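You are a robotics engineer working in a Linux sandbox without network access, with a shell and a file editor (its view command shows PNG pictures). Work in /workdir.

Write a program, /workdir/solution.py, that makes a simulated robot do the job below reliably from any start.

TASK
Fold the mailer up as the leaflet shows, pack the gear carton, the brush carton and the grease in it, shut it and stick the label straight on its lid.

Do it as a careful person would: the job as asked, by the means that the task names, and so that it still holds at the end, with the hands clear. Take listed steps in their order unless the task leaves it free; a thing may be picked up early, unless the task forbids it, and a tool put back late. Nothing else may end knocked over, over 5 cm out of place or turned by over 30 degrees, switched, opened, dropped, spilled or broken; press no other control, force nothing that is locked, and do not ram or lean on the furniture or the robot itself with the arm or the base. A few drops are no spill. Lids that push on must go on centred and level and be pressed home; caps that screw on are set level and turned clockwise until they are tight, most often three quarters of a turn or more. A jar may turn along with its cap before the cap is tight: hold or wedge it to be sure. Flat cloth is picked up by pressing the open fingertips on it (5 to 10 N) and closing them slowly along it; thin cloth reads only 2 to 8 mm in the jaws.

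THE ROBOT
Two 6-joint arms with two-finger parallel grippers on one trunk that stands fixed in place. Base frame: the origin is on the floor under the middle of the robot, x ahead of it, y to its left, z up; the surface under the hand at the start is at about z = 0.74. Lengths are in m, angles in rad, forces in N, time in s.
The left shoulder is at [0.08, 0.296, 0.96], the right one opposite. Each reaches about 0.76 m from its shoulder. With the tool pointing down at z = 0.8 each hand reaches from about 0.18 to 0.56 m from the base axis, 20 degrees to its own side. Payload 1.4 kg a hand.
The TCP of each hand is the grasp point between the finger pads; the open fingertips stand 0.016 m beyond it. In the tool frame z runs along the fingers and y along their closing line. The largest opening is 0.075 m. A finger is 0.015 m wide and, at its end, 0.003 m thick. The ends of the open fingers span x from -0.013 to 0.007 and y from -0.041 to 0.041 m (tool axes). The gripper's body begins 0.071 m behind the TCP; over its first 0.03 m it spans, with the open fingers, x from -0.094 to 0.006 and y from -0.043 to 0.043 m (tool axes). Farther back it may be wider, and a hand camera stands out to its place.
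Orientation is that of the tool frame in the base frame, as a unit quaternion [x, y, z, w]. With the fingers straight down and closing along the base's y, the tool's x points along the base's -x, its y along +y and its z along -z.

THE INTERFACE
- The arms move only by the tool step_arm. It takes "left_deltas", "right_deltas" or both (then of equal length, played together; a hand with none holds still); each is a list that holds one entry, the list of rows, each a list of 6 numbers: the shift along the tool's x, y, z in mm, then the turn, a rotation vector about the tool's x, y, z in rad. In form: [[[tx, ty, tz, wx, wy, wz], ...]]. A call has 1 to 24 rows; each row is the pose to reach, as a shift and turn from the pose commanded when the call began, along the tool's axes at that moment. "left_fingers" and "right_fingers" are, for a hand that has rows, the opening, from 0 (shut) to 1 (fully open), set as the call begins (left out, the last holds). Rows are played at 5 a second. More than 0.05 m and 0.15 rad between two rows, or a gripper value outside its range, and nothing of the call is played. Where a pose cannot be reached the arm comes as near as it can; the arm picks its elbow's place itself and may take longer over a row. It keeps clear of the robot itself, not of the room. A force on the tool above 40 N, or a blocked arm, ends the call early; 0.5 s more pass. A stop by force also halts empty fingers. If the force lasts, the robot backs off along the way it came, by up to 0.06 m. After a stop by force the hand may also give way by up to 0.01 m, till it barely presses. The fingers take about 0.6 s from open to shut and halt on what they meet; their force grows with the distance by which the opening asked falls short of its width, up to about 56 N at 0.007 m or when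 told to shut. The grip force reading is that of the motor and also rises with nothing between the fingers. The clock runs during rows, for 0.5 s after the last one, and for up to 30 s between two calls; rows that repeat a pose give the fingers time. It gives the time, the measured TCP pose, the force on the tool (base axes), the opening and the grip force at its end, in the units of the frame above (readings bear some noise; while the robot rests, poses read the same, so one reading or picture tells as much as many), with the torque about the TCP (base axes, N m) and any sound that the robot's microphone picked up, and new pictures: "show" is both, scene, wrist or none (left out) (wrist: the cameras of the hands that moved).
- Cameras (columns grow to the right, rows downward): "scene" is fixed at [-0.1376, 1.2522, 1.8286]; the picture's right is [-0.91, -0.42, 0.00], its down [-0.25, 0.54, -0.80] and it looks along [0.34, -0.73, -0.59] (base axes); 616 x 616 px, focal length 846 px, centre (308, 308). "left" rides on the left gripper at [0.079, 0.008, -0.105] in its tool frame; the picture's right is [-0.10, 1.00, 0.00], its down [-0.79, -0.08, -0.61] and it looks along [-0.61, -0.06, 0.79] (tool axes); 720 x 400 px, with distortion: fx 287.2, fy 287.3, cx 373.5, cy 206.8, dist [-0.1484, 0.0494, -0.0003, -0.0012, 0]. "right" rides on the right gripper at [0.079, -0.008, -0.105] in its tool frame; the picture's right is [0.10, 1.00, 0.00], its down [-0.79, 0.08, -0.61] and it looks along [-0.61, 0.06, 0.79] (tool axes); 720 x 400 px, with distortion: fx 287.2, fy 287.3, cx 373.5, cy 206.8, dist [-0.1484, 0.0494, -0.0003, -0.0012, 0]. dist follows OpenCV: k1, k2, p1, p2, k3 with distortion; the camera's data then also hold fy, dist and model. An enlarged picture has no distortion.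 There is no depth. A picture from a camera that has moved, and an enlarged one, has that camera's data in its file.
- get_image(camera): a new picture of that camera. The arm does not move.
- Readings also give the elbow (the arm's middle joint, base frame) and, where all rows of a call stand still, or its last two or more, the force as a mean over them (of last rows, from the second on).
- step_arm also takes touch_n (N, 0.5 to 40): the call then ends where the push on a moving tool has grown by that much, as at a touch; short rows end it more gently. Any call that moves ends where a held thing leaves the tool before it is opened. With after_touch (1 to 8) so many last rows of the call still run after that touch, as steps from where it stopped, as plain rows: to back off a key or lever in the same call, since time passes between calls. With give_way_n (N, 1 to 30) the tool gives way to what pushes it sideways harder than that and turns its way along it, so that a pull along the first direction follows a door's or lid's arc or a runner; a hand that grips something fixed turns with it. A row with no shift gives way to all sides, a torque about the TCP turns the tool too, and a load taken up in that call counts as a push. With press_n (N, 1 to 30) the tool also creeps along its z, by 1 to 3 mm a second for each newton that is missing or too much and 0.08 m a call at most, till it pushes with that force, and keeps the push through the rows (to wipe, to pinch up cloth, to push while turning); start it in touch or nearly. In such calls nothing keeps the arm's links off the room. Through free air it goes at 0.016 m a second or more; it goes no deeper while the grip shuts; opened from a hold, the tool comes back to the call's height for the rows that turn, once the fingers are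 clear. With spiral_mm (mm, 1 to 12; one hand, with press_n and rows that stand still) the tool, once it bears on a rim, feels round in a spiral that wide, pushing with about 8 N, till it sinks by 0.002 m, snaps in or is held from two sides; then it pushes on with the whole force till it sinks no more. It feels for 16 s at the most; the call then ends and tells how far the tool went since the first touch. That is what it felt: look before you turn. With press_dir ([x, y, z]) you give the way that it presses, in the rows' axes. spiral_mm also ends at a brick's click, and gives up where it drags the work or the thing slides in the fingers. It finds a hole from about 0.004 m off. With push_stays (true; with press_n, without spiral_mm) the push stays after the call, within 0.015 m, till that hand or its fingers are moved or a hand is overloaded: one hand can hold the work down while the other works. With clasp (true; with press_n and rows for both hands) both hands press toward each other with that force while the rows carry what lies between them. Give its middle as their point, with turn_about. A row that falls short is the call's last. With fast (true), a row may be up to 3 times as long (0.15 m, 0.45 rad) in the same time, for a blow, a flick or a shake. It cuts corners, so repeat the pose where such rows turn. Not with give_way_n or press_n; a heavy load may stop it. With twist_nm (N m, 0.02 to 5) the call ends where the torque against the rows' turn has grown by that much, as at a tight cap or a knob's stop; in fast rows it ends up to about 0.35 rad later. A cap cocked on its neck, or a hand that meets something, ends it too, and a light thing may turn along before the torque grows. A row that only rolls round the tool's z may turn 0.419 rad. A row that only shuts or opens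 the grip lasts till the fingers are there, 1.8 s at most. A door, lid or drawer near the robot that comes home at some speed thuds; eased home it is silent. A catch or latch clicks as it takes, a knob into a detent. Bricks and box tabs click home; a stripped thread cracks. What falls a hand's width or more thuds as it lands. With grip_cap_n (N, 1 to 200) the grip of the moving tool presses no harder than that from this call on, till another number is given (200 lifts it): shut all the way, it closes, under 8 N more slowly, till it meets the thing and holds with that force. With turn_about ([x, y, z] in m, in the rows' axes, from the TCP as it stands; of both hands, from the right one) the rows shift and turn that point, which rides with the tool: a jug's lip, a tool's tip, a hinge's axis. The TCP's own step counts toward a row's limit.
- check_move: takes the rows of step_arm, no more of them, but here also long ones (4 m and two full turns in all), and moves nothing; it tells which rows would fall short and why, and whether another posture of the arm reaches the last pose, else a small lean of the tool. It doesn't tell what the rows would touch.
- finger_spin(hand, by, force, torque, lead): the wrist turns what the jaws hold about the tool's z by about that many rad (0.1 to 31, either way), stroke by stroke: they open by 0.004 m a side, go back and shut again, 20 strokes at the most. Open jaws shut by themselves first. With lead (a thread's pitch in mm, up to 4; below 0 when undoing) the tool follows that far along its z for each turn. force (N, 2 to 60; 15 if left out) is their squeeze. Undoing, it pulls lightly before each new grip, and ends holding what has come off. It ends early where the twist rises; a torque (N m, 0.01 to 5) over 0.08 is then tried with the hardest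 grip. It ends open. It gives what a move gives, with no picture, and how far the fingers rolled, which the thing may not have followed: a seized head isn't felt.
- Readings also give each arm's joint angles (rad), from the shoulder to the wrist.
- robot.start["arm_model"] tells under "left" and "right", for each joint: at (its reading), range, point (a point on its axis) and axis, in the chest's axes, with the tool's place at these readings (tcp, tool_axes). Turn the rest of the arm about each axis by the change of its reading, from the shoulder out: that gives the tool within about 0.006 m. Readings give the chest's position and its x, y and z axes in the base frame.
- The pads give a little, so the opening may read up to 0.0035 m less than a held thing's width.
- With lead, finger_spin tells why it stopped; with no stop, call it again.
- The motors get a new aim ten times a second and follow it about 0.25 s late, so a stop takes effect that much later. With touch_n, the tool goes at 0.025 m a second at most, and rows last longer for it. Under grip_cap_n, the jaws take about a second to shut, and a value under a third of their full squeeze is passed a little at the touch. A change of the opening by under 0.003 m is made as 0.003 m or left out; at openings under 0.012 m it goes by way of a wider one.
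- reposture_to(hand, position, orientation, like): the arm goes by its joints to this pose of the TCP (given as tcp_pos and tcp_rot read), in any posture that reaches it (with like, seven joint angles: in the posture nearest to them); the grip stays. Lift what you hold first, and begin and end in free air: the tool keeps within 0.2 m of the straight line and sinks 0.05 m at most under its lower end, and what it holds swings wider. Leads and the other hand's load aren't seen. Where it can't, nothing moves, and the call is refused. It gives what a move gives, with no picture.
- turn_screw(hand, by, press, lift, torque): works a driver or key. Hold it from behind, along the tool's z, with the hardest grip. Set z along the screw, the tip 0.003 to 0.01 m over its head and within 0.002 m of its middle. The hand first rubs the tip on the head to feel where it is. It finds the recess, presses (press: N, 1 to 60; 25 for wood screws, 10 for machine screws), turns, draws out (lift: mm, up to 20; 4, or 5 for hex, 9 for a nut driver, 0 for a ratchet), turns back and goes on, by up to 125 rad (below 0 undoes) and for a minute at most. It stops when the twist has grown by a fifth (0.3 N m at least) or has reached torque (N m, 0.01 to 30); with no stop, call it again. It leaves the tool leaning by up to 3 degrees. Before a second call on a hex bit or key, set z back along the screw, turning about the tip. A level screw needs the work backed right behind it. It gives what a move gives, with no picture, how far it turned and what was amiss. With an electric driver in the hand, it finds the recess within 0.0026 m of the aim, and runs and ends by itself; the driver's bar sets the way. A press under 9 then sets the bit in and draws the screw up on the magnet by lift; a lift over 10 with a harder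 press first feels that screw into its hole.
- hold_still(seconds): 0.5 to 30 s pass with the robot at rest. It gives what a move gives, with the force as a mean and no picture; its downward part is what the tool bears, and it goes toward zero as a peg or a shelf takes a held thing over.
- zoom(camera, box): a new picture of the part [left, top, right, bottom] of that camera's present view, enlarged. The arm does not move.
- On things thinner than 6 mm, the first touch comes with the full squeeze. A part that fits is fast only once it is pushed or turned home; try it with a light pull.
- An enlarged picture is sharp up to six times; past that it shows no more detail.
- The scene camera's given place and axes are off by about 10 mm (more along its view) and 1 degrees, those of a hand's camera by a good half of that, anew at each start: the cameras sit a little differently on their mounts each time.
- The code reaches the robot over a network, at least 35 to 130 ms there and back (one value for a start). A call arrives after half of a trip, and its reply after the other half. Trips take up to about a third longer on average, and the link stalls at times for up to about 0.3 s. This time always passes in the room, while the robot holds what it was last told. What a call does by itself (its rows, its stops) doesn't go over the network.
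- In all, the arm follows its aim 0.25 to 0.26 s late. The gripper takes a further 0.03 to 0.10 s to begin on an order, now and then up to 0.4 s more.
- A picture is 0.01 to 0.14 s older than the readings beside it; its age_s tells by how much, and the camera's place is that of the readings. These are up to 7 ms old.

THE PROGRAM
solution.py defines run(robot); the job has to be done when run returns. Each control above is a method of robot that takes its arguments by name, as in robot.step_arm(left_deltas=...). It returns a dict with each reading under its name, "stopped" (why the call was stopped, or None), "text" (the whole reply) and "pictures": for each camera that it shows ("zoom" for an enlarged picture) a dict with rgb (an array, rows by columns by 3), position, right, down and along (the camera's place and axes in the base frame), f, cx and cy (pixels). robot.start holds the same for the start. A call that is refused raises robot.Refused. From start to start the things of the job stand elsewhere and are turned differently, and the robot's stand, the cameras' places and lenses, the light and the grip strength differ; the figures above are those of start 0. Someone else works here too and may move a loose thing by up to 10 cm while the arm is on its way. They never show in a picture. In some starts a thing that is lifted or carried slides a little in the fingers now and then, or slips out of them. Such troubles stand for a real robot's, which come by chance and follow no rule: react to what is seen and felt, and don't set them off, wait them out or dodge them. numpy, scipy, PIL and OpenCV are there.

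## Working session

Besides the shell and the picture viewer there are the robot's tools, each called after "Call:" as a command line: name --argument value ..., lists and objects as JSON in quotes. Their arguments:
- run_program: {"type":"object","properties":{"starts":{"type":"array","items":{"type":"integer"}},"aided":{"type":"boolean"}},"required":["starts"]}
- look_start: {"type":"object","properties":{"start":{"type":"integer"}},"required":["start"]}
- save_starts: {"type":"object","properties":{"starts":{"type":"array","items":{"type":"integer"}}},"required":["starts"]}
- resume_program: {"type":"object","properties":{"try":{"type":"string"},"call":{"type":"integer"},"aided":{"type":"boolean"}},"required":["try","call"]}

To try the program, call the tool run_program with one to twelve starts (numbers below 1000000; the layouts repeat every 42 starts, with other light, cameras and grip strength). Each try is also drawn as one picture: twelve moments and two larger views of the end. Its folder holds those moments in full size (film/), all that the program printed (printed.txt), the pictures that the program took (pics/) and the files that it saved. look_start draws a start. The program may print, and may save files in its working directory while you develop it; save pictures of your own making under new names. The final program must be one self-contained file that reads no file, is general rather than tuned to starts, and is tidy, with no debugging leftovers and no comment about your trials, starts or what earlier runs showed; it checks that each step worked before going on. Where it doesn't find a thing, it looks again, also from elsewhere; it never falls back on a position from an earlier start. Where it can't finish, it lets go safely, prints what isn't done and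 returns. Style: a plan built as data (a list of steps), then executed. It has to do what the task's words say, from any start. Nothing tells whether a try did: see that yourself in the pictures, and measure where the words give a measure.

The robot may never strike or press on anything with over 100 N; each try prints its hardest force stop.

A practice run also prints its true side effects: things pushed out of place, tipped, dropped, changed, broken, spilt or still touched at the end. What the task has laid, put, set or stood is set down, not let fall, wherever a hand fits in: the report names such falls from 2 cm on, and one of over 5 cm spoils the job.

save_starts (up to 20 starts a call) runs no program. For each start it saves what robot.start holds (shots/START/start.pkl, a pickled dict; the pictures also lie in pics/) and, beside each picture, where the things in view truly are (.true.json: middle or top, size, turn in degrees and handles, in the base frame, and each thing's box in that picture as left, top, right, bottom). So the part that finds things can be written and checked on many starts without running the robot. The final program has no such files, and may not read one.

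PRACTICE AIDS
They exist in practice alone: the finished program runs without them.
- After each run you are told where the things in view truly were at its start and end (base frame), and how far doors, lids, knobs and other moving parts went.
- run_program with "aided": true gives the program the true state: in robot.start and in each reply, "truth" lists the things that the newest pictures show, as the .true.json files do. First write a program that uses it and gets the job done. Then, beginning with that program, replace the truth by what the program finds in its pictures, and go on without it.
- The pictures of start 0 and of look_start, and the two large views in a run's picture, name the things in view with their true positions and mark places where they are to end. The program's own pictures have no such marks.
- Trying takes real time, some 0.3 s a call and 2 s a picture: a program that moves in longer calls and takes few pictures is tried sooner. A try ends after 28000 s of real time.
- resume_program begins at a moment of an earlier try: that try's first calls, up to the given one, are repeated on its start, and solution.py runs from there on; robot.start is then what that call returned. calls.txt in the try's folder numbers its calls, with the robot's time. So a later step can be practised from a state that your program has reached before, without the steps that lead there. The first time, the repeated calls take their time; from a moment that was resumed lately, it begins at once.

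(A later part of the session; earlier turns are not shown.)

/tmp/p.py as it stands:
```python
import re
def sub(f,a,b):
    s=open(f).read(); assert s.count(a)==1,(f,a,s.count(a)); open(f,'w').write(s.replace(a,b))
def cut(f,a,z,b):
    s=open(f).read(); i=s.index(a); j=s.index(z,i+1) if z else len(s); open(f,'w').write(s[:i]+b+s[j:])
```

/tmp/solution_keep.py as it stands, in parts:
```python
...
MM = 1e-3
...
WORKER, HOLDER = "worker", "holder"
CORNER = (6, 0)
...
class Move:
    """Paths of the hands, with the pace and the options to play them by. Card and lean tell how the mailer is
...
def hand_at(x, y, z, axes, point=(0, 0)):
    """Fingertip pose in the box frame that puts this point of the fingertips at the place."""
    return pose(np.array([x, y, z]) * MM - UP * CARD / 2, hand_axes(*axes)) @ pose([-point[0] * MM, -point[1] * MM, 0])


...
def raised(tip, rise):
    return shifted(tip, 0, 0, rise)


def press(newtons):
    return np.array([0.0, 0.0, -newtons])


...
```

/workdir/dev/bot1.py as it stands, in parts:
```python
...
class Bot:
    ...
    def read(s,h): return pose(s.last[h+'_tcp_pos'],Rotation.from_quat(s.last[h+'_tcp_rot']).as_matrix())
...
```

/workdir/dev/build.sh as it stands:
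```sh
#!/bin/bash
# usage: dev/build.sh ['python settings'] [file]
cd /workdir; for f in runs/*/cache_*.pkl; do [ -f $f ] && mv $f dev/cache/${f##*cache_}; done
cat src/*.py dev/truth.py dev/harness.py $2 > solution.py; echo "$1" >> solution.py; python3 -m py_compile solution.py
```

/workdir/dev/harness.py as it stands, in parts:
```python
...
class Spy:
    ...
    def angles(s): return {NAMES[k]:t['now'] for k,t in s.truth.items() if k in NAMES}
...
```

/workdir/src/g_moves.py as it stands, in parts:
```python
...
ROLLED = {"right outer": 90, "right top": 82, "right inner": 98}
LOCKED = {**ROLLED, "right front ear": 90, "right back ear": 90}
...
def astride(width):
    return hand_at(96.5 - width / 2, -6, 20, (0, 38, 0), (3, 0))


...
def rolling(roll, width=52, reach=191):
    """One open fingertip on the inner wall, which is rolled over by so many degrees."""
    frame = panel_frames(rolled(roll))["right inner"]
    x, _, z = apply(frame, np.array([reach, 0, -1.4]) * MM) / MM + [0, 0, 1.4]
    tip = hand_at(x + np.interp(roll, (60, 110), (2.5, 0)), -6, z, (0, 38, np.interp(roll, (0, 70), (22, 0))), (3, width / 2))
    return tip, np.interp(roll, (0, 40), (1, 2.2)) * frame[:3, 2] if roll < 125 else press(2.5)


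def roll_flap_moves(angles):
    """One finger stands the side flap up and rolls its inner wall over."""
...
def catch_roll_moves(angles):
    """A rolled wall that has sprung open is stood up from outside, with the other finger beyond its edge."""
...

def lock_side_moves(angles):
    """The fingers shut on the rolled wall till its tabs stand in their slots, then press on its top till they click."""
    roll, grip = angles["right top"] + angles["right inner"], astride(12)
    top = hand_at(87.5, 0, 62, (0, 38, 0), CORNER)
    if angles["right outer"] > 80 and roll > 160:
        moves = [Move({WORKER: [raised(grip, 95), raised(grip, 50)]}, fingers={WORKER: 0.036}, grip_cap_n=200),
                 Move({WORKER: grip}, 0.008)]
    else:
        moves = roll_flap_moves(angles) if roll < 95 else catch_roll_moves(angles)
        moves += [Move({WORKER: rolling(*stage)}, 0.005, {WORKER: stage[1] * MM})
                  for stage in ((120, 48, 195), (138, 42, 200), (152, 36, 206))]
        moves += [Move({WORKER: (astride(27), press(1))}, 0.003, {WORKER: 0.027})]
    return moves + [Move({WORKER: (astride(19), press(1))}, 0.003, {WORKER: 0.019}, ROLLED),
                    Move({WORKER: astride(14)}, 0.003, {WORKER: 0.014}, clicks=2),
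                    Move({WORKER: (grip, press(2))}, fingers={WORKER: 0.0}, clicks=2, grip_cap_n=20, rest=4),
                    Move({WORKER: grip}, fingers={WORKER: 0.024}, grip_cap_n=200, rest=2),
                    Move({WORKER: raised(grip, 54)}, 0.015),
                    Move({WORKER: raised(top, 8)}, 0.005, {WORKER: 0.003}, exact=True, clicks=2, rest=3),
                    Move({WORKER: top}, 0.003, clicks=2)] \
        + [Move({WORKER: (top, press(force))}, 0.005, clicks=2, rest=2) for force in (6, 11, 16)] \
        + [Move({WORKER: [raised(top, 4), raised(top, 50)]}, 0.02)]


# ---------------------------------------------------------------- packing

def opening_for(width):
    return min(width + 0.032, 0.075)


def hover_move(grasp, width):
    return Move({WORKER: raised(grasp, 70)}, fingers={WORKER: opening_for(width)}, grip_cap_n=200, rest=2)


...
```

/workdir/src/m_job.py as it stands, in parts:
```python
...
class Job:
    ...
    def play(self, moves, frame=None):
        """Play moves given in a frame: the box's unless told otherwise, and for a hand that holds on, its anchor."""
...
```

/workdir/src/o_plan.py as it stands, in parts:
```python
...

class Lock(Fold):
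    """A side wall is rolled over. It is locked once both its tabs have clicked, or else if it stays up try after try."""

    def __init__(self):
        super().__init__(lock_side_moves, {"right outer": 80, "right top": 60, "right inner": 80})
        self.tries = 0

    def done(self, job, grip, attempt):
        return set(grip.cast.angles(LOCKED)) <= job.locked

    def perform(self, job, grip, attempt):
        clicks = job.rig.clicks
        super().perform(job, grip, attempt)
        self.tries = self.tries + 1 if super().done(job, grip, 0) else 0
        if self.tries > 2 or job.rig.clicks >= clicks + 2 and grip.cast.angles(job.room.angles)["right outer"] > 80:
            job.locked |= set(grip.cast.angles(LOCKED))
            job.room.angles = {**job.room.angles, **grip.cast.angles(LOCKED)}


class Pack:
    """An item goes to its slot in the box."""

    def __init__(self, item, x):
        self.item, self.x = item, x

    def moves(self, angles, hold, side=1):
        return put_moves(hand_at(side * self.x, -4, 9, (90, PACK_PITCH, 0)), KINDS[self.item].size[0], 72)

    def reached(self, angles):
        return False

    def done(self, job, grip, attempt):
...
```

View /tmp/m.png

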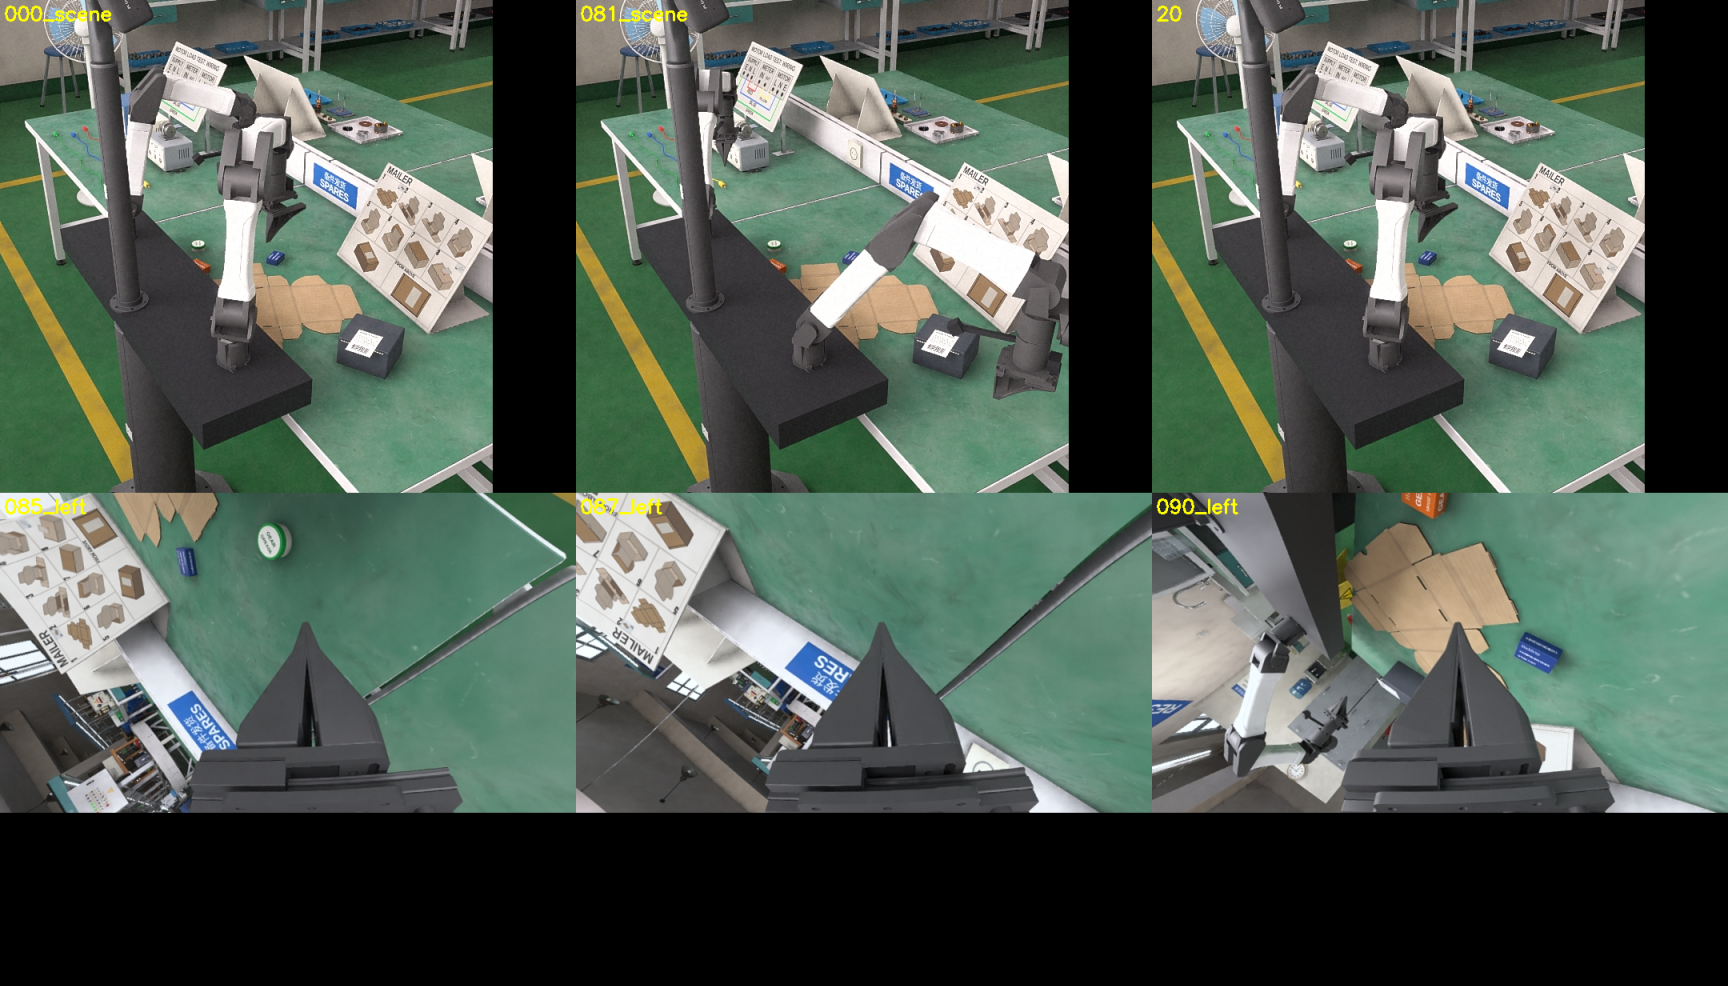

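```bash
cd /workdir; cp -r src old/src_v5; for s in 17 26 32 15; do echo == $s; grep -n '^##\|^!!!!' runs/077_start$s/log.txt | cut -c1-130 | tail -12; done; grep -n "do lock_side" runs/077_start*/log.txt | cut -c1-100
```

```text
== 17
88:## raise the front wall | call 161 t 338 pics 51 cpu 58 real 687
106:## raise the back wall | call 191 t 398 pics 56 cpu 59 real 752
126:## turn in the right ears | call 217 t 453 pics 61 cpu 62 real 815
149:## turn in the left ears | call 256 t 540 pics 72 cpu 67 real 982
176:## roll and lock the left wall | call 305 t 640 pics 86 cpu 72 real 1178
258:## roll and lock the right wall | call 414 t 824 pics 104 cpu 87 real 1539
310:!!!! Setback at 'roll and lock the right wall': stopped in row 4 (right hand): the arm was blocked; the commanded pose is now 
342:!!!! Setback at 'roll and lock the right wall': stopped in row 4 (right hand): the arm was blocked; the commanded pose is now 
374:!!!! Setback at 'roll and lock the right wall': stopped in row 4 (right hand): the arm was blocked; the commanded pose is now 
406:!!!! Setback at 'roll and lock the right wall': stopped in row 4 (right hand): the arm was blocked; the commanded pose is now 
407:!!!! Stopped because stopped in row 4 (right hand): the arm was blocked; the commanded pose is now the measured one. Not done:
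408:## end call 615 t 1174 pics 136 cpu 112 real 2193
== 26
85:## lift the back wall | call 146 t 331 pics 40 cpu 51 real 636
105:## raise the front wall | call 173 t 388 pics 45 cpu 53 real 718
123:## raise the back wall | call 199 t 436 pics 50 cpu 55 real 777
143:## turn in the right ears | call 223 t 484 pics 55 cpu 58 real 836
166:## turn in the left ears | call 264 t 576 pics 66 cpu 61 real 1022
190:## roll and lock the left wall | call 305 t 666 pics 77 cpu 66 real 1170
264:!!!! Setback at 'roll and lock the left wall': the card doesn't stay as it should
332:!!!! Setback at 'roll and lock the left wall': the card doesn't stay as it should
389:!!!! Setback at 'roll and lock the left wall': the mailer can't be made out
470:!!!! Setback at 'roll and lock the left wall': the card doesn't stay as it should
471:!!!! Stopped because the card doesn't stay as it should. Not done: roll and lock the left wall, roll and lock the right wall, 
476:## end call 692 t 1364 pics 149 cpu 135 real 2438
== 32
81:!!!! Setback at 'lift the front wall': the right hand has no proper grip
101:!!!! Setback at 'lift the front wall': the left hand fell short of its path
106:## lift the back wall | call 182 t 386 pics 46 cpu 71 real 755
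128:## raise the front wall | call 219 t 469 pics 54 cpu 73 real 860
150:## raise the back wall | call 257 t 551 pics 62 cpu 76 real 969
170:## turn in the right ears | call 281 t 602 pics 67 cpu 79 real 1037
193:## turn in the left ears | call 321 t 698 pics 78 cpu 86 real 1206
217:## roll and lock the left wall | call 361 t 788 pics 89 cpu 93 real 1362
296:!!!! Setback at 'roll and lock the left wall': the card doesn't stay as it should
372:!!!! Setback at 'roll and lock the left wall': the card doesn't stay as it should
444:!!!! Setback at 'roll and lock the left wall': the card doesn't stay as it should
445:## end call 653 t 1267 pics 139 cpu 127 real 2256
== 15
100:## raise the front wall | call 182 t 411 pics 49 cpu 63 real 730
131:## raise the back wall | call 233 t 506 pics 59 cpu 66 real 839
151:## turn in the right ears | call 257 t 555 pics 64 cpu 69 real 912
174:## turn in the left ears | call 297 t 642 pics 75 cpu 73 real 1075
198:## roll and lock the left wall | call 339 t 737 pics 86 cpu 80 real 1249
268:## roll and lock the right wall | call 426 t 906 pics 104 cpu 115 real 1606
296:!!!! Setback at 'roll and lock the right wall': the right hand can't reach [0.54 0.03 0.83]
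336:!!!! Setback at 'roll and lock the right wall': stopped in row 4 (right hand): the arm was blocked; the commanded pose is now 
368:!!!! Setback at 'roll and lock the right wall': stopped in row 4 (right hand): the arm was blocked; the commanded pose is now 
399:!!!! Setback at 'roll and lock the right wall': stopped in row 4 (right hand): the arm was blocked; the commanded pose is now 
400:!!!! Stopped because stopped in row 4 (right hand): the arm was blocked; the commanded pose is now the measured one. Not done:
401:## end call 593 t 1184 pics 136 cpu 141 real 2109
runs/077_start13/log.txt:237:  do lock_side_moves  L-1 WallPinch try 0 391
runs/077_start13/log.txt:259:  do lock_side_moves  L-1 WallPinch try 1 417
runs/077_start13/log.txt:297:  do lock_side_moves  R+1 WallPinch try 0 470
runs/077_start14/log.txt:254:  do lock_side_moves  L-1 WallPinch try 0 385
runs/077_start14/log.txt:277:  do lock_side_moves  L-1 WallPinch try 1 411
runs/077_start14/log.txt:293:  do lock_side_moves  L-1 WallPinch try 2 431
runs/077_start14/log.txt:332:  do lock_side_moves  R+1 WallPinch try 0 486
runs/077_start15/log.txt:225:  do lock_side_moves  L-1 WallPinch try 0 375
runs/077_start15/log.txt:250:  do lock_side_moves  L-1 WallPinch try 1 405
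runs/077_start15/log.txt:295:  do lock_side_moves  R+1 WallPinch try 0 464
runs/077_start15/log.txt:316:  do lock_side_moves  R+1 WallPinch try 0 486
runs/077_start15/log.txt:349:  do lock_side_moves  R+1 WallPinch try 0 530
runs/077_start15/log.txt:381:  do lock_side_moves  R+1 WallPinch try 0 574
runs/077_start17/log.txt:196:  do lock_side_moves  L-1 WallPinch try 0 336
runs/077_start17/log.txt:218:  do lock_side_moves  L-1 WallPinch try 1 365
runs/077_start17/log.txt:238:  do lock_side_moves  L-1 WallPinch try 2 388
runs/077_start17/log.txt:290:  do lock_side_moves  R+1 WallPinch try 0 457
runs/077_start17/log.txt:323:  do lock_side_moves  R+1 WallPinch try 0 505
runs/077_start17/log.txt:355:  do lock_side_moves  R+1 WallPinch try 0 549
runs/077_start17/log.txt:387:  do lock_side_moves  R+1 WallPinch try 0 592
runs/077_start21/log.txt:191:  do lock_side_moves  L-1 WallPinch try 0 314
runs/077_start21/log.txt:236:  do lock_side_moves  R+1 WallPinch try 0 370
runs/077_start26/log.txt:206:  do lock_side_moves  L-1 WallPinch try 0 326
runs/077_start26/log.txt:229:  do lock_side_moves  L-1 WallPinch try 1 357
runs/077_start26/log.txt:244:  do lock_side_moves  L-1 WallPinch try 2 378
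runs/077_start26/log.txt:277:  do lock_side_moves  L-1 WallPinch try 0 423
runs/077_start26/log.txt:297:  do lock_side_moves  L-1 WallPinch try 1 448
runs/077_start26/log.txt:317:  do lock_side_moves  L-1 WallPinch try 2 475
runs/077_start26/log.txt:345:  do lock_side_moves  L-1 WallPinch try 0 511
runs/077_start26/log.txt:366:  do lock_side_moves  L-1 WallPinch try 1 538
runs/077_start26/log.txt:407:  do lock_side_moves  L-1 WallPinch try 0 606
runs/077_start26/log.txt:428:  do lock_side_moves  L-1 WallPinch try 1 631
runs/077_start26/log.txt:449:  do lock_side_moves  L-1 WallPinch try 2 656
runs/077_start29/log.txt:258:  do lock_side_moves  L-1 WallPinch try 0 425
runs/077_start29/log.txt:303:  do lock_side_moves  R+1 WallPinch try 0 482
runs/077_start32/log.txt:237:  do lock_side_moves  L-1 WallPinch try 0 391
runs/077_start32/log.txt:259:  do lock_side_moves  L-1 WallPinch try 1 420
runs/077_start32/log.txt:275:  do lock_side_moves  L-1 WallPinch try 2 441
runs/077_start32/log.txt:309:  do lock_side_moves  L-1 WallPinch try 0 484
runs/077_start32/log.txt:330:  do lock_side_moves  L-1 WallPinch try 1 510
runs/077_start32/log.txt:351:  do lock_side_moves  L-1 WallPinch try 2 536
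runs/077_start32/log.txt:385:  do lock_side_moves  L-1 WallPinch try 0 580
runs/077_start32/log.txt:407:  do lock_side_moves  L-1 WallPinch try 1 608
runs/077_start32/log.txt:423:  do lock_side_moves  L-1 WallPinch try 2 629
runs/077_start34/log.txt:181:  do lock_side_moves  L-1 WallPinch try 0 305
runs/077_start34/log.txt:204:  do lock_side_moves  L-1 WallPinch try 1 332
runs/077_start34/log.txt:243:  do lock_side_moves  R+1 WallPinch try 0 383
runs/077_start38/log.txt:193:  do lock_side_moves  L-1 WallPinch try 0 328
runs/077_start38/log.txt:216:  do lock_side_moves  L-1 WallPinch try 1 354
runs/077_start38/log.txt:261:  do lock_side_moves  R+1 WallPinch try 0 418
runs/077_start7/log.txt:199:  do lock_side_moves  L-1 WallPinch try 0 332
runs/077_start7/log.txt:222:  do lock_side_moves  L-1 WallPinch try 1 363
runs/077_start7/log.txt:242:  do lock_side_moves  L-1 WallPinch try 2 387
runs/077_start7/log.txt:275:  do lock_side_moves  L-1 WallPinch try 0 428
runs/077_start7/log.txt:295:  do lock_side_moves  L-1 WallPinch try 1 454
runs/077_start7/log.txt:315:  do lock_side_moves  L-1 WallPinch try 2 481
runs/077_start7/log.txt:343:  do lock_side_moves  L-1 WallPinch try 0 522
runs/077_start7/log.txt:363:  do lock_side_moves  L-1 WallPinch try 1 549
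runs/077_start7/log.txt:406:  do lock_side_moves  R+1 WallPinch try 0 608
runs/077_start7/log.txt:429:  do lock_side_moves  R+1 WallPinch try 1 636
runs/077_start7/log.txt:449:  do lock_side_moves  R+1 WallPinch try 2 659
runs/077_start7/log.txt:482:  do lock_side_moves  R+1 WallPinch try 0 699
runs/077_start7/log.txt:503:  do lock_side_moves  R+1 WallPinch try 1 727
runs/077_start7/log.txt:518:  do lock_side_moves  R+1 WallPinch try 2 746
runs/077_start7/log.txt:551:  do lock_side_moves  R+1 WallPinch try 0 789
runs/077_start7/log.txt:571:  do lock_side_moves  R+1 WallPinch try 1 813
runs/077_start7/log.txt:592:  do lock_side_moves  R+1 WallPinch try 2 841
```

```bash
cd /workdir; awk '/do lock_side/{c++} c>=1' runs/077_start26/log.txt | head -60 | cut -c1-170; cat src/i_route.py
```

```text
  do lock_side_moves  L-1 WallPinch try 0 326
     . 328 L [-198 -11 48] m[-1 1 -1] F[0 0 0] w51.8  box[-0.8 0.4 -0.2]
     . 329 L [-119 -9 92] m[-2 -1 -3] F[1 0 -1] w51.8 lt=3 lo=90 box[-0.8 0.4 -0.2]
     . 330 L [-92 -8 86] m[0 4 -1] F[1 1 -3] w51.8 li=13 lt=38 lbe=91 box[-0.8 0.4 -0.2]
     . 331 L [-82 -7 56] m[3 3 2] F[-0 0 -2] w51.8 lt=93 li=11 box[-0.8 0.4 -0.2]
     . 332 L [-80 -3 46] m[3 -1 -2] F[-1 -0 -2] w48.1 lt=98 li=22 lbe=90 box[-0.8 0.4 -0.2]
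     . 333 L [-76 -2 36] m[-2 -1 -5] F[-0 0 -4] w42.1 li=32 box[-0.8 0.4 -0.2]
     . 334 L [-78 -1 22] m[-2 -2 -3] F[0 0 -4] w35.9 li=48 box[-0.7 0.5 -0.3]
     . 335 L [-83 -2 21] m[-0 -2 1] F[-0 -1 -0] w26.2 li=60 box[-0.7 0.5 -0.3]
   !! 336 stopped in row 3 (left hand): the held thing left the tool; the commanded pose is now the 
     . 338 L [-86 -2 22] m[-1 -1 -0] F[0 -0 -1] w17.5 li=92 lt=76 box[-0.6 1.1 0.1]
   !! 339 stopped in row 2 (left hand): the held thing left the tool; the commanded pose is now the 
     . 341 L [-88 -2 23] m[-1 -1 -1] F[-0 -0 0] w13.8 li=102 lfe=91 lt=71 box[-1.0 1.8 0.4]
     . 342 L [-91 -2 23] m[0 -2 -1] F[-0 -0 -2] w8.6 li=110 lt=70 box[-1.0 1.8 0.4]
     . 343 L [-92 -4 22] m[2 1 0] F[0 0 -0] w23.5  box[-1.0 1.8 0.4]
     . 344 L [-91 -3 74] m[0 -1 1] F[0 0 0] w23.5  box[-1.0 1.8 0.4]
     . 345 L [-87 3 73] m[-0 2 1] F[-0 0 0] w3.2  box[-1.0 1.8 0.4]
     . 348 L [-87 3 67] m[-0 2 -1] F[-0 0 -0] w3.2  box[-1.1 1.5 0.4]
     . 349 L [-87 3 66] m[-0 1 -0] F[-0 0 -6] w3.2 li=109 box[-1.1 1.5 0.4]
     . 350 L [-87 3 66] m[-0 2 -0] F[-0 0 -11] w3.2  box[-1.1 1.5 0.4]
     . 351 L [-88 3 66] m[1 2 0] F[-0 0 -16] w3.2  box[-1.1 1.5 0.4]
     . 352 L [-87 5 115] m[-0 -0 1] F[-0 -0 0] w3.2  box[-1.1 1.5 0.4]
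   measure [355, 356, 357] [462 -20 19] moved[-2.0 -0.3 0.6] 1.7s sc 235 ag 0.80 err[-0.8 -1.6 -0.1] lfe=95(90) lo=99(90) lt=72(70) li=89(108)
  do lock_side_moves  L-1 WallPinch try 1 357
     . 360 L [-92 -5 71] m[1 1 0] F[0 0 -0] w35.9  box[0.9 1.8 -0.2]
     . 361 L [-92 -5 22] m[1 1 0] F[0 0 -0] w35.9  box[0.9 1.8 -0.2]
     . 362 L [-90 -6 19] m[3 3 3] F[-0 -0 0] w18.9  box[0.9 1.8 -0.2]
     . 363 L [-90 -4 20] m[0 0 2] F[-0 -0 1] w14.0  box[0.8 1.6 0.0]
     . 364 L [-90 -4 20] m[-1 0 2] F[-0 -0 -1] w8.6 li=111 box[0.7 1.3 0.1]
     . 365 L [-88 -4 20] m[-2 0 1] F[-1 -0 1] w23.8 li=98 box[0.7 1.3 0.1]
     . 366 L [-91 -6 75] m[0 2 1] F[-0 0 0] w23.5 li=62 lt=54 lfe=89 lo=52 lbe=86 box[0.4 1.4 0.1]
     . 367 L [-87 3 74] m[-0 1 0] F[-0 0 -0] w3.2  box[0.4 1.4 0.1]
     . 369 L [-87 4 66] m[-1 1 -1] F[-0 0 -0] w3.2  box[0.4 1.4 0.1]
     . 370 L [-86 3 65] m[-2 2 1] F[-0 0 -6] w3.2 lbe=88 box[0.4 1.4 0.1]
     . 371 L [-83 3 64] m[-5 2 2] F[-1 -0 -10] w3.2 li=65 lo=56 lbe=95 box[0.4 1.4 0.1]
     . 372 L [-83 2 64] m[-4 2 2] F[-1 -0 -15] w3.2 li=68 lt=51 box[0.4 1.4 0.1]
     . 373 L [-88 3 115] m[0 2 1] F[-0 0 0] w3.2 li=65 lbe=89 lo=52 box[0.4 1.4 0.1]
   measure [376, 377, 378] [462 -19 19] moved[-0.3 0.8 0.2] 0.6s sc 277 ag 0.84 err[-0.8 -0.5 0.0] lid=-3(1) lfe=95(89) lo=53(52) lt=53(51) li=64(65)
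  do lock_side_moves  L-1 WallPinch try 2 378
     . 381 L [-97 -6 40] m[1 2 0] F[-0 0 -0] w73.7  box[0.6 0.1 -0.1]
     . 382 L [-56 -4 52] m[-0 0 -1] F[1 0 -1] w74.0 lo=90 box[0.6 0.1 -0.1]
     . 383 L [-70 -3 50] m[6 -0 1] F[1 -0 -0] w59.9 lfe=91 lo=84 box[1.0 0.3 -0.4]
     . 384 L [-79 -5 43] m[2 1 1] F[-1 -0 -1] w48.1 li=77 lt=53 lo=83 box[1.0 0.3 -0.4]
     . 385 L [-80 -8 25] m[2 5 6] F[-0 0 -1] w42.1 lfe=89 li=82 lo=87 lt=66 box[0.8 0.2 -0.3]
     . 386 L [-82 -9 13] m[1 5 7] F[-1 -0 -0] w36.2 li=85 lt=73 box[0.8 0.2 -0.3]
     . 387 L [-82 -9 15] m[-1 5 7] F[-1 0 1] w27.3 li=90 box[0.8 0.0 -0.1]
     . 388 L [-85 -9 17] m[-2 5 5] F[-1 0 0] w19.2 li=93 lo=89 lt=76 box[0.7 -0.2 -0.2]
     . 389 L [-88 -9 18] m[-2 5 4] F[-1 0 1] w12.7 li=106 lt=70 box[0.8 0.0 -0.1]
     . 390 L [-90 -9 18] m[-1 5 4] F[-1 0 -0] w8.9 li=110 box[0.8 0.0 -0.1]
     . 391 L [-90 -7 20] m[-0 3 2] F[-0 0 1] w23.8  box[0.8 0.1 -0.1]
     . 392 L [-90 -5 74] m[-1 2 2] F[-0 0 1] w23.8  box[0.8 -0.2 -0.2]
     . 393 L [-87 3 73] m[-1 2 0] F[-0 1 -0] w3.5  box[0.8 -0.2 -0.2]
     . 397 L [-87 2 66] m[-1 2 -1] F[-0 1 -0] w3.5  box[0.8 -0.2 -0.2]
     . 398 L [-87 3 65] m[-0 2 1] F[-0 0 -6] w3.5  box[0.8 -0.2 -0.2]
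     . 399 L [-88 3 65] m[0 2 1] F[-0 0 -11] w3.5  box[0.8 -0.2 -0.2]
     . 400 L [-88 3 65] m[1 2 1] F[0 0 -16] w3.5  box[0.8 -0.2 -0.2]
     . 401 L [-88 4 115] m[1 1 0] F[0 0 -0] w3.5 li=108 box[0.8 -0.2 -0.2]
   measure [404, 405, 406] [461 -20 19] moved[0.3 -1.0 0.2] 1.5s sc 287 ag 0.86 err[-0.5 -0.8 0.4] lfe=95(90) lo=90(90) lt=71(70) li=85(108)
!!!! Setback at 'roll and lock the left wall': the card doesn't stay as it should
  let go 406


# ---------------------------------------------------------------- where on the bench each phase is done
# The hands reach each fold only with the mailer at certain places, so it is carried about between the phases.

Grip = namedtuple("Grip", "cast hold")
Leg = namedtuple("Leg", "grip boxes rehearsal")
Stop = namedtuple("Stop", "legs grip box rehearsal")
SET_ASIDE_COST = 3.0


def after(angles, moves):
    """The crease angles that these moves leave."""
    for move in moves:
        angles = {**angles, **move.card}
    return angles


def rehearse(grip, steps, angles, support=FLOOR_CORNERS):
    """A rehearsal of taking a hold, doing these steps and letting go."""
    seen = grip.cast.angles(angles)
    moves = grip.hold.take(seen) if grip.hold else []
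    for step in steps:
        moves += step.moves(after(seen, moves), grip.hold)
    moves += grip.hold.leave(after(seen, moves)) if grip.hold else []
    return Rehearsal(grip.cast.moves(moves), angles, support)


class Router:
    """Finds the cheapest way through the phases on a grid of places round the box's present one."""
    STRIDE = np.array([0.02, 0.02, 7.5 * DEG])

    def __init__(self, room, phases):
        self.room, self.phases, angles = room, phases, room.angles
        here = np.r_[room.box[:2, 3], heading(room.box)]
        low = np.minimum(np.ceil(([0.24, -0.2] - here[:2]) / 0.02), 0).astype(int)
        high = np.maximum(np.floor(([0.58, 0.26] - here[:2]) / 0.02), 0).astype(int)
        cells = np.moveaxis(np.mgrid[low[0]:high[0] + 1, low[1]:high[1] + 1, :48], 0, -1)
        self.boxes, self.start = flat_poses(here + cells * self.STRIDE), (-low[0], -low[1], 0)
        self.layers, self.rehearsals, packed = [], [], set()
        for phase in phases:
            items = {name: item for name, item in room.items.items() if name not in packed}
            ways = {grip: rehearse(grip, phase.steps_left(grip, angles), angles) for grip in phase.grips}
            carries = {grip: rehearse(grip, [], angles, FLOOR_CORNERS / 2) for grip in phase.carriers}
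            for rehearsal in carries.values() if phase is phases[0] else ():
                rehearsal.excuse(room)
            self.rehearsals.append((ways, carries))
            self.layers.append([{grip: self.margins(rehearsal, items, phase.packs, angles) for grip, rehearsal in ways.items()},
                                {grip: self.margins(rehearsal, items, (), angles) for grip, rehearsal in carries.items()}])
            angles, packed = next(iter(ways.values())).end, packed | set(phase.packs)

    def margins(self, rehearsal, items, packs, angles):
        """Maps of the margin to the room, and to each loose item."""
        boxes = self.boxes.reshape(-1, 4, 4)
        maps = {None: rehearsal.margins(self.room, boxes)}
        alive = maps[None] > 0
        for name, item in items.items():
            maps[name] = np.ones(len(boxes))
            if alive.any():
                maps[name][alive] = rehearsal.footprint_margins(item, boxes[alive])
                if name in packs:
                    picking = packing_margins(self.room, name, item.frame[None], boxes[alive], angles)[0]
                    maps[name][alive] = np.minimum(maps[name][alive], picking)
        return {name: values.reshape(self.boxes.shape[:3]) for name, values in maps.items()}

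    @staticmethod
    def spread(value, toll):
        """From each cell, the least cost of carrying the box on to any cell and paying the value there."""
        cost = np.where(np.isfinite(toll), value + toll, np.inf)
        while True:
            less = np.minimum(cost, minimum_filter(cost, 3, mode=("nearest", "nearest", "wrap")) + toll)
            if (less == cost).all():
                return cost
            cost = less

    def descend(self, cost, final, cell):
        cells = [cell]
        while cost[cells[-1]] < final[cells[-1]]:
            near = cells[-1] + np.mgrid[-1:2, -1:2, -1:2].reshape(3, -1).T
            near[:, 2] %= cost.shape[2]
            near = near[((near >= 0) & (near < cost.shape)).all(1)]
            cells.append(tuple(near[cost[tuple(near.T)].argmin()]))
        return cells

    def solve(self, aside):
        """Cost and stops of the best way, with these items out of it."""
        def cost_of(maps):
            return penalty(np.min([values for name, values in maps.items() if name not in aside], 0))

        value, trail = np.zeros(self.boxes.shape[:3]), []
        for phase, (ways, carries) in reversed(list(zip(self.phases, self.layers))):
            doing = {grip: 4 * cost_of(maps) for grip, maps in ways.items()}
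            values, rounds = [value + np.min(list(doing.values()), 0)], []
            tolls = {grip: 0.02 + 0.3 * cost_of(maps) for grip, maps in carries.items()}
            for _ in range(phase.regrips if tolls else 0):
                costs = {grip: self.spread(values[-1], toll) for grip, toll in tolls.items()}
                totals = {grip: cost + 3 * tolls[grip] + (0.2 if grip in ways else grip.hold.effort) for grip, cost in costs.items()}
                rounds.append((costs, totals))
                values.append(np.min([values[-1], *totals.values()], 0))
            trail.append((doing, values, rounds, tolls))
            value = values[-1]
        cell, stops = self.start, []
        if not np.isfinite(value[cell]):
            return np.inf, None
        for (doing, values, rounds, tolls), (ways, carries) in zip(reversed(trail), self.rehearsals):
            legs = []
            for before, (costs, totals) in reversed(list(zip(values, rounds))):
                grip = min(totals, key=lambda grip: totals[grip][cell])
                if totals[grip][cell] < before[cell]:
                    cells = self.descend(costs[grip], before + tolls[grip], cell)
                    legs.append(Leg(grip, np.array([self.boxes[cell] for cell in cells]), carries[grip]))
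                    cell = cells[-1]
            grip = min(doing, key=lambda grip: doing[grip][cell])
            stops.append(Stop(legs, grip, self.boxes[cell], ways[grip]))
        return value[self.start], stops

    def best(self):
        """The stops, None if there is no way, and the items that have to be set aside for them."""
        names = tuple(self.room.items)
        least, stops = self.solve(names)
        best = (least + SET_ASIDE_COST * len(names), stops, names)
        for count in range(len(names)):
            for aside in combinations(names, count):
                if least + SET_ASIDE_COST * count < best[0] - 0.5:
                    cost, stops = self.solve(aside)
                    best = min(best, (cost + SET_ASIDE_COST * count, stops, aside), key=lambda way: way[0])
        return best[1:]
```

```bash
cd /workdir; cat > /tmp/e.py <<'EOF'
exec(open('/tmp/p.py').read())
f='src/g_moves.py'
cut(f,'def lock_side_moves','# ---------------------------------------------------------------- packing','''def lock_side_moves(angles):
    """The fingers shut gently on the rolled wall, so that its tabs drop into their slots."""
    roll, grip = angles["right top"] + angles["right inner"], astride(12)
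    if angles["right outer"] > 75 and roll > 110:
        moves = [Move({WORKER: [raised(grip, 95), raised(grip, 50)]}, fingers={WORKER: 0.036}, grip_cap_n=200),
                 Move({WORKER: grip}, 0.008)]
    else:
        moves = roll_flap_moves(angles) if roll < 95 else catch_roll_moves(angles)
        moves += [Move({WORKER: rolling(*stage)}, 0.005, {WORKER: stage[1] * MM})
                  for stage in ((120, 48, 195), (138, 42, 200), (152, 36, 206))]
        moves += [Move({WORKER: (astride(27), press(1))}, 0.003, {WORKER: 0.027})]
    return moves + [Move({WORKER: (astride(19), press(1))}, 0.003, {WORKER: 0.019}, ROLLED),
                    Move({WORKER: astride(14)}, 0.003, {WORKER: 0.014}, clicks=2),
                    Move({WORKER: grip}, fingers={WORKER: 0.0}, clicks=2, grip_cap_n=3, rest=8),
                    Move({WORKER: grip}, fingers={WORKER: 0.0}, clicks=2, grip_cap_n=5, rest=8),
                    Move({WORKER: grip}, fingers={WORKER: 0.0}, clicks=2, grip_cap_n=7.5, rest=8),
                    Move({WORKER: grip}, fingers={WORKER: 0.0}, clicks=2, grip_cap_n=2, rest=8),
                    Move({WORKER: grip}, fingers={WORKER: 0.0096}, clicks=2, grip_cap_n=200, rest=8),
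                    Move({WORKER: grip}, fingers={WORKER: 0.024}, grip_cap_n=200, rest=2),
                    Move({WORKER: [raised(grip, 54), raised(grip, 80)]}, 0.015)]


def click_side_moves():
    """A press on the top of the rolled wall drives its tabs home."""
    top = hand_at(87.5, 0, 62, (0, 38, 0), CORNER)
    return [Move({WORKER: [raised(top, 45), raised(top, 8)]}, 0.012, {WORKER: 0.003}, exact=True, rest=3),
            Move({WORKER: top}, 0.003)] \\
        + [Move({WORKER: (top, press(force))}, 0.005, clicks=2, rest=2) for force in (5, 9)] \\
        + [Move({WORKER: [raised(top, 4), raised(top, 50)]}, 0.02)]


''')
f='src/o_plan.py'
cut(f,'class Lock(Fold)','class Pack','''class Lock(Fold):
    """A side wall is rolled over. It is locked once both its tabs have clicked, or else if it stays up try after try."""

    def __init__(self):
        super().__init__(lock_side_moves, {"right outer": 75})
        self.stands, self.clicks = 0, 0

    def moves(self, angles, hold, attempt=None):
        return self.script(angles) + (click_side_moves() if attempt is None else [])

    def reached(self, angles):
        return False

    def done(self, job, grip, attempt):
        return set(grip.cast.angles(LOCKED)) <= job.locked

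    def perform(self, job, grip, attempt):
        self.clicks -= job.rig.clicks
        try:
            super().perform(job, grip, attempt)
            self.stands = self.stands + 1 if grip.cast.angles(job.room.angles)["right outer"] > 75 else 0
            if self.stands and self.clicks + job.rig.clicks < 2:
                job.play(grip.cast.moves(click_side_moves()))
        finally:
            self.clicks += job.rig.clicks
        if self.stands > 4 or self.stands and self.clicks >= 2:
            job.locked |= set(grip.cast.angles(LOCKED))
            job.room.angles = {**job.room.angles, **grip.cast.angles(LOCKED)}


''')
EOF
python3 /tmp/e.py; dev/build.sh "SETBACKS=[1]; REAL_LIMIT=500; STOP_AT='roll and lock the right'"; cat dev/l.sh dev/last.sh
```

```text
#!/bin/bash
cd /workdir; d=$(ls -d runs/* | tail -1); tail -${1:-30} $d/log.txt | sed -E 's/ (rfe|lfe|lbe|rbe)=(8[5-9]|9[0-3])//g; s/ (lo|ro|front|back)=(89|90)//g; s/ (lt|rt)=8[0-3]//g; s/ (li|ri)=9[6-9]//g; s/raw \[[0-9, ]*\] //' | cut -c1-200
#!/bin/bash
# show log of newest run (or given number) and montage its pictures
cd /workdir; d=$(ls -d runs/${1:-*}* | tail -1); echo $d; cat $d/log.txt | tail -${2:-80}; tail -5 $d/printed.txt
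rm -f v/m1.png; f=$(ls $d/pics/*.png | grep -v 000_ | tail -${3:-6}); [ -n "$f" ] && python3 dev/mont.py v/m1.png 2 ${4:-0.8} $f
```

Call:
resume_program --try "077_start26" --call 305 --aided true

```text
start 26: the program ran to its end; ended at 749 s after 43 calls; force stops 0; side effects: sp box front is still touched; picture: runs/078_start26/film.png
truly, at the start (base frame, m): mailer middle [0.418, 0.045, 0.741], turned -93.0 degrees; gear carton middle [0.624, 0.252, 0.75], turned 67.0 degrees; mailer inside top [0.422, 0.045, 0.743], turned -93.0 degrees; brush carton middle [0.715, 0.164, 0.749], turned 35.0 degrees; grease middle [0.48, 0.373, 0.75], turned -124.0 degrees; label middle [0.507, -0.376, 0.815], turned -80.0 degrees; mailer left front ear middle [0.341, 0.164, 0.741], turned to -0.0 degrees (shut 90.0, open 0.0); mailer left outer wall middle [0.425, 0.168, 0.741], turned to -0.0 degrees (shut 90.0, open 0.0); mailer left wall top middle [0.427, 0.2, 0.741], turned to 0.0 degrees (shut 90.0, open 0.0); mailer left inner wall middle [0.429, 0.232, 0.741], turned to 0.0 degrees (shut 90.0, open 0.0); mailer front wall middle [0.333, 0.05, 0.741], turned to -0.0 degrees (shut 90.0, open 0.0); mailer right front ear middle [0.328, -0.065, 0.741], turned to -0.0 degrees (shut 90.0, open 0.0); mailer left back ear middle [0.509, 0.155, 0.741], turned to 0.0 degrees (shut 90.0, open 0.0); mailer right outer wall middle [0.412, -0.077, 0.741], turned to -0.0 degrees (shut 90.0, open 0.0); mailer right wall top middle [0.41, -0.109, 0.741], turned to 0.0 degrees (shut 90.0, open 0.0); mailer right inner wall middle [0.408, -0.141, 0.741], turned to 0.0 degrees (shut 90.0, open 0.0)
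truly, at the end (base frame, m): mailer middle [0.464, -0.015, 0.742], turned -71.0 degrees; gear carton middle [0.601, 0.306, 0.75], turned 112.0 degrees; mailer inside top [0.468, -0.014, 0.743], turned -71.0 degrees; brush carton middle [0.576, 0.431, 0.749], turned 73.0 degrees; grease middle [0.48, 0.373, 0.75], turned -124.0 degrees; label middle [0.507, -0.376, 0.815], turned -80.0 degrees; mailer right front ear middle [0.463, -0.11, 0.77], turned to 92.2 degrees (shut 90.0, open 0.0); mailer front wall middle [0.41, -0.034, 0.77], turned to 88.8 degrees (shut 90.0, open 0.0); mailer right back ear middle [0.525, -0.091, 0.77], turned to 87.6 degrees (shut 90.0, open 0.0); mailer right outer wall middle [0.504, -0.131, 0.742], turned to 0.7 degrees (shut 90.0, open 0.0); mailer tuck flap middle [0.522, 0.005, 0.935], turned to 0.0 degrees (shut 90.0, open 0.0); mailer left lid wing middle [0.486, 0.102, 0.855], turned to 1.4 degrees (shut 90.0, open 0.0); mailer right wall top middle [0.515, -0.162, 0.742], turned to -0.1 degrees (shut 90.0, open 0.0); mailer lid middle [0.521, 0.004, 0.854], turned to 1.1 degrees (shut 90.0, open 0.0); mailer back wall middle [0.519, 0.004, 0.771], turned to 87.9 degrees (shut 90.0, open 0.0); mailer right lid wing middle [0.554, -0.093, 0.855], turned to 0.6 degrees (shut 90.0, open 0.0)
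truly, parts that move: mailer left front ear turns from 90 (shut) to 0 (open) degrees: -0 at the start, -15.5 to 161.4 on the way, 89.5 at the end; mailer left outer wall turns from 90 (shut) to 0 (open) degrees: -0 at the start, -0 to 90.5 on the way, 89.6 at the end; mailer left wall top turns from 90 (shut) to 0 (open) degrees: 0 at the start, 0 to 98.8 on the way, 80.6 at the end; mailer left inner wall turns from 90 (shut) to 0 (open) degrees: 0 at the start, 0 to 98.6 on the way, 98.6 at the end; mailer front wall turns from 90 (shut) to 0 (open) degrees: -0 at the start, -0 to 142.1 on the way, 88.8 at the end; mailer right front ear turns from 90 (shut) to 0 (open) degrees: -0 at the start, -15.5 to 162 on the way, 92.2 at the end; mailer left back ear turns from 90 (shut) to 0 (open) degrees: 0 at the start, -30 to 157.5 on the way, 89.5 at the end; mailer right outer wall turns from 90 (shut) to 0 (open) degrees: -0 at the start, -0.3 to 2.4 on the way, 0.7 at the end
```

```bash
cd /workdir; cat runs/078_start26/log.txt | cut -c1-170
```

```text
resumed /workdir/runs/077_start26/ck_305.pkl
## roll and lock the left wall | call 305 t 667 pics 0 cpu 1 real 0
  do raise_side_moves  L-1 WallPinch try 0 305
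     . 307 L [-235 -26 57] m[1 0 0] F[1 0 -1] w0.0 rfe=92 front=90 rbe=88 back=70 box[1.2 -0.5 -0.2]
     . 308 R [53 -37 82] m[-0 1 0] F[0 -0 1] w2.7 front=78 box[-0.9 7.8 -0.1] tilt 23
     . 309 L [-199 -25 6] m[1 -1 1] F[0 -0 1] w0.0 lfe=93 box[-0.2 7.9 -0.4] tilt 23
     . 310 R [52 -48 40] m[-0 -5 -1] F[0 -1 0] w2.7 li=4 front=88 lt=5 lo=8 box[2.7 10.1 -1.8] tilt 1
     . 310 L [-203 -14 14] m[-1 4 -0] F[0 0 0] w0.0  box[2.7 10.1 -1.8] tilt 1
     . 311 R [54 -50 36] m[-2 -3 1] F[-0 -1 -7] w2.7  box[4.5 9.2 -1.8]
     . 312 L [-85 -11 99] m[-1 1 -1] F[1 0 -1] w0.0 li=6 lt=6 lo=90 lbe=90 box[4.8 9.2 -1.7]
     . 314 L [-201 -10 115] m[0 0 0] F[0 0 -0] w0.0 li=1 lt=1 lo=47 box[4.6 9.0 -1.4]
   measure [316, 317, 318] [463 -20 18] moved[4.1 9.1 -1.4] 0.4s sc 284 ag 0.85 err[-0.6 0.1 0.0] lfe=98(93) lo=48(47)
  do square_back_moves  L-1 WallPinch try 0 318
     . 320 L [-117 129 100] m[-1 1 -0] F[0 0 0] w0.0  box[0.6 -0.4 0.0]
     . 321 L [-119 50 120] m[1 1 3] F[0 -1 0] w0.0 lw=5 front=92 box[0.2 -0.2 0.0] tilt 3
     . 325 L [-167 105 129] m[-1 0 0] F[-0 0 0] w0.0 front=89 lw=2 back=86 box[0.3 -0.4 0.1]
   measure [327, 328, 329] [462 -21 18] moved[0.8 -1.7 -0.0] 0.8s sc 300 ag 0.85 err[0.4 -1.3 -0.2] back=87(86)
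  do lock_side_moves  L-1 WallPinch try 0 329
     . 331 L [-198 -11 47] m[0 1 1] F[-0 -0 0] w51.8  box[-0.6 1.4 0.1]
     . 332 L [-120 -9 91] m[-1 -1 -2] F[0 -0 -0] w51.8 lo=89 box[-0.7 1.2 0.3]
     . 333 L [-92 -7 85] m[-0 4 0] F[1 1 -2] w51.8 li=13 lt=39 lbe=91 box[-0.7 1.2 0.3]
     . 334 L [-82 -5 58] m[2 2 1] F[-0 0 -2] w51.8 lt=91 li=11 box[-0.7 1.2 0.3]
     . 335 L [-80 -3 47] m[3 -1 -3] F[-1 0 -3] w48.1 lt=98 li=20 lbe=90 box[-0.7 1.2 0.3]
     . 336 L [-75 -2 34] m[-3 -1 -3] F[-0 -0 -3] w42.1 li=33 box[-0.6 1.0 0.2]
     . 337 L [-78 -2 23] m[-2 -2 -4] F[-0 0 -3] w36.2 li=47 box[-0.6 1.0 0.2]
     . 338 L [-83 -2 21] m[-0 -1 1] F[0 -1 -1] w26.5 li=59 box[-0.6 1.0 0.2]
   !! 339 stopped in row 3 (left hand): the held thing left the tool; the commanded pose is now the 
   >> 339 heard: click, click
     . 341 L [-87 -7 20] m[0 3 2] F[-0 1 -1] w19.2 lfe=90 li=99 lt=81 box[-2.1 1.9 0.8]
     . 342 L [-90 -6 20] m[-0 2 2] F[-0 0 1] w24.3  box[-2.1 1.9 0.8]
     . 343 L [-91 -5 99] m[0 2 2] F[-0 -0 1] w24.3  box[-2.1 1.9 0.8]
   measure [346, 347, 348] [461 -19 19] moved[-1.8 0.1 0.9] 0.7s sc 315 ag 0.88 err[0.2 -1.8 0.1] lfe=95(90) lo=97(90) lt=76(81) li=91(99)
## roll and lock the right wall | call 348 t 749 pics 9 cpu 7 real 111
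## end call 348 t 749 pics 9 cpu 7 real 111
```

```bash
cd /workdir; for f in runs/07[0-7]_start*/log.txt; do grep -B1 -A1 "heard: click" $f | grep -v '^--' | sed -E 's/ (rfe|lfe|lbe|rbe)=[0-9]+//g; s/box\[.*//' | cut -c1-110 | sed "s/^/${f:5:11} /" ; done | grep -A1 heard | grep -v '^--' | paste - - | awk '{$1=$1};1' | sed -E 's/07[0-9]_start[0-9]+\/? *\././' | cut -c1-150 | tail -50
```

```text
070_start10 >> 381 heard: click, click . 381 L [-91 -10 9] m[1 7 13] F[-2 -1 -1] w11.8 li=100 lt=81
070_start10 >> 464 heard: click, click . 464 R [91 -11 18] m[-0 7 4] F[-0 1 -2] w9.0 rt=81
070_start11 >> 343 heard: click, click . 345 L [-90 -7 17] m[3 3 5] F[-0 -0 0] w18.9 li=98 lt=81
070_start11 >> 431 heard: click, click . 431 R [88 -15 13] m[2 11 8] F[1 -0 -4] w11.9 rt=80
077_start13 >> 430 heard: click, click . 430 L [-87 2 64] m[-0 3 1] F[-0 1 -6] w3.4 lt=80 li=99
077_start13 >> 480 heard: click, click . 482 R [88 -8 17] m[-1 4 5] F[0 -0 -0] w19.4 ri=99 rt=80
077_start14 >> 449 heard: click, click . 449 L [-87 -1 64] m[-0 5 1] F[-0 3 -3] w3.8 lt=81 li=99
077_start14 >> 511 heard: click, click . 511 R [89 4 63] m[-1 0 3] F[0 0 -5] w3.8 rt=80 ri=99
077_start15 >> 421 heard: click, click . 421 L [-88 1 65] m[0 3 1] F[0 2 -3] w3.4 lt=81 li=99
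077_start17 >> 409 heard: click, click . 409 L [-89 4 64] m[1 0 2] F[-0 -1 -5] w3.6 lt=81 li=99
077_start21 >> 334 heard: click, click . 334 L [-88 2 65] m[0 3 1] F[-0 1 -6] w3.2
077_start21 >> 381 heard: click, click . 382 R [87 -9 17] m[0 5 5] F[-0 0 -0] w18.6 ri=99 rt=80
077_start29 >> 446 heard: click, click . 446 L [-88 2 63] m[1 3 2] F[-0 -0 -5] w4.0 lt=81 li=98
077_start29 >> 496 heard: click, click . 496 R [91 -6 20] m[-0 3 2] F[-0 0 -2] w8.6
077_start34 >> 349 heard: click, click . 349 L [-91 -2 63] m[4 7 3] F[1 3 -2] w3.5 lt=81 li=98
077_start34 >> 404 heard: click, click . 404 R [87 4 65] m[0 0 0] F[0 -0 0] w3.4 rt=81 ri=99
077_start38 >> 372 heard: click, click . 372 L [-90 -0 64] m[3 5 2] F[0 2 -1] w3.9 lt=81 li=98
077_start38 >> 439 heard: click, click . 439 R [89 3 64] m[-1 2 2] F[-0 -0 -6] w3.4 rt=80 ri=99 front=90sed: -e expression #1, char 17: unknown option to 's'
sed: -e expression #1, char 17: unknown option to 's'
sed: -e expression #1, char 17: unknown option to 's'
sed: -e expression #1, char 17: unknown option to 's'
sed: -e expression #1, char 17: unknown option to 's'
sed: -e expression #1, char 17: unknown option to 's'
sed: -e expression #1, char 17: unknown option to 's'
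sed: -e expression #1, char 17: unknown option to 's'
sed: -e expression #1, char 17: unknown option to 's'
sed: -e expression #1, char 17: unknown option to 's'
sed: -e expression #1, char 17: unknown option to 's'
sed: -e expression #1, char 17: unknown option to 's'
sed: -e expression #1, char 17: unknown option to 's'
sed: -e expression #1, char 17: unknown option to 's'
sed: -e expression #1, char 17: unknown option to 's'
sed: -e expression #1, char 17: unknown option to 's'
```

```bash
cd /workdir; cat > /tmp/e.py <<'EOF'
exec(open('/tmp/p.py').read())
f='src/g_moves.py'
sub(f,'''    return moves + [Move({WORKER: (astride(19), press(1))}, 0.003, {WORKER: 0.019}, ROLLED),''','''    return moves + [Move({WORKER: (astride(23), press(1))}, 0.003, {WORKER: 0.023}),
                    Move({WORKER: (astride(19), press(1))}, 0.003, {WORKER: 0.019}, ROLLED, clicks=2),''')
EOF
python3 /tmp/e.py; dev/build.sh "SETBACKS=[1]; REAL_LIMIT=600; STOP_AT='pack'"
```

```text
(no output)
```

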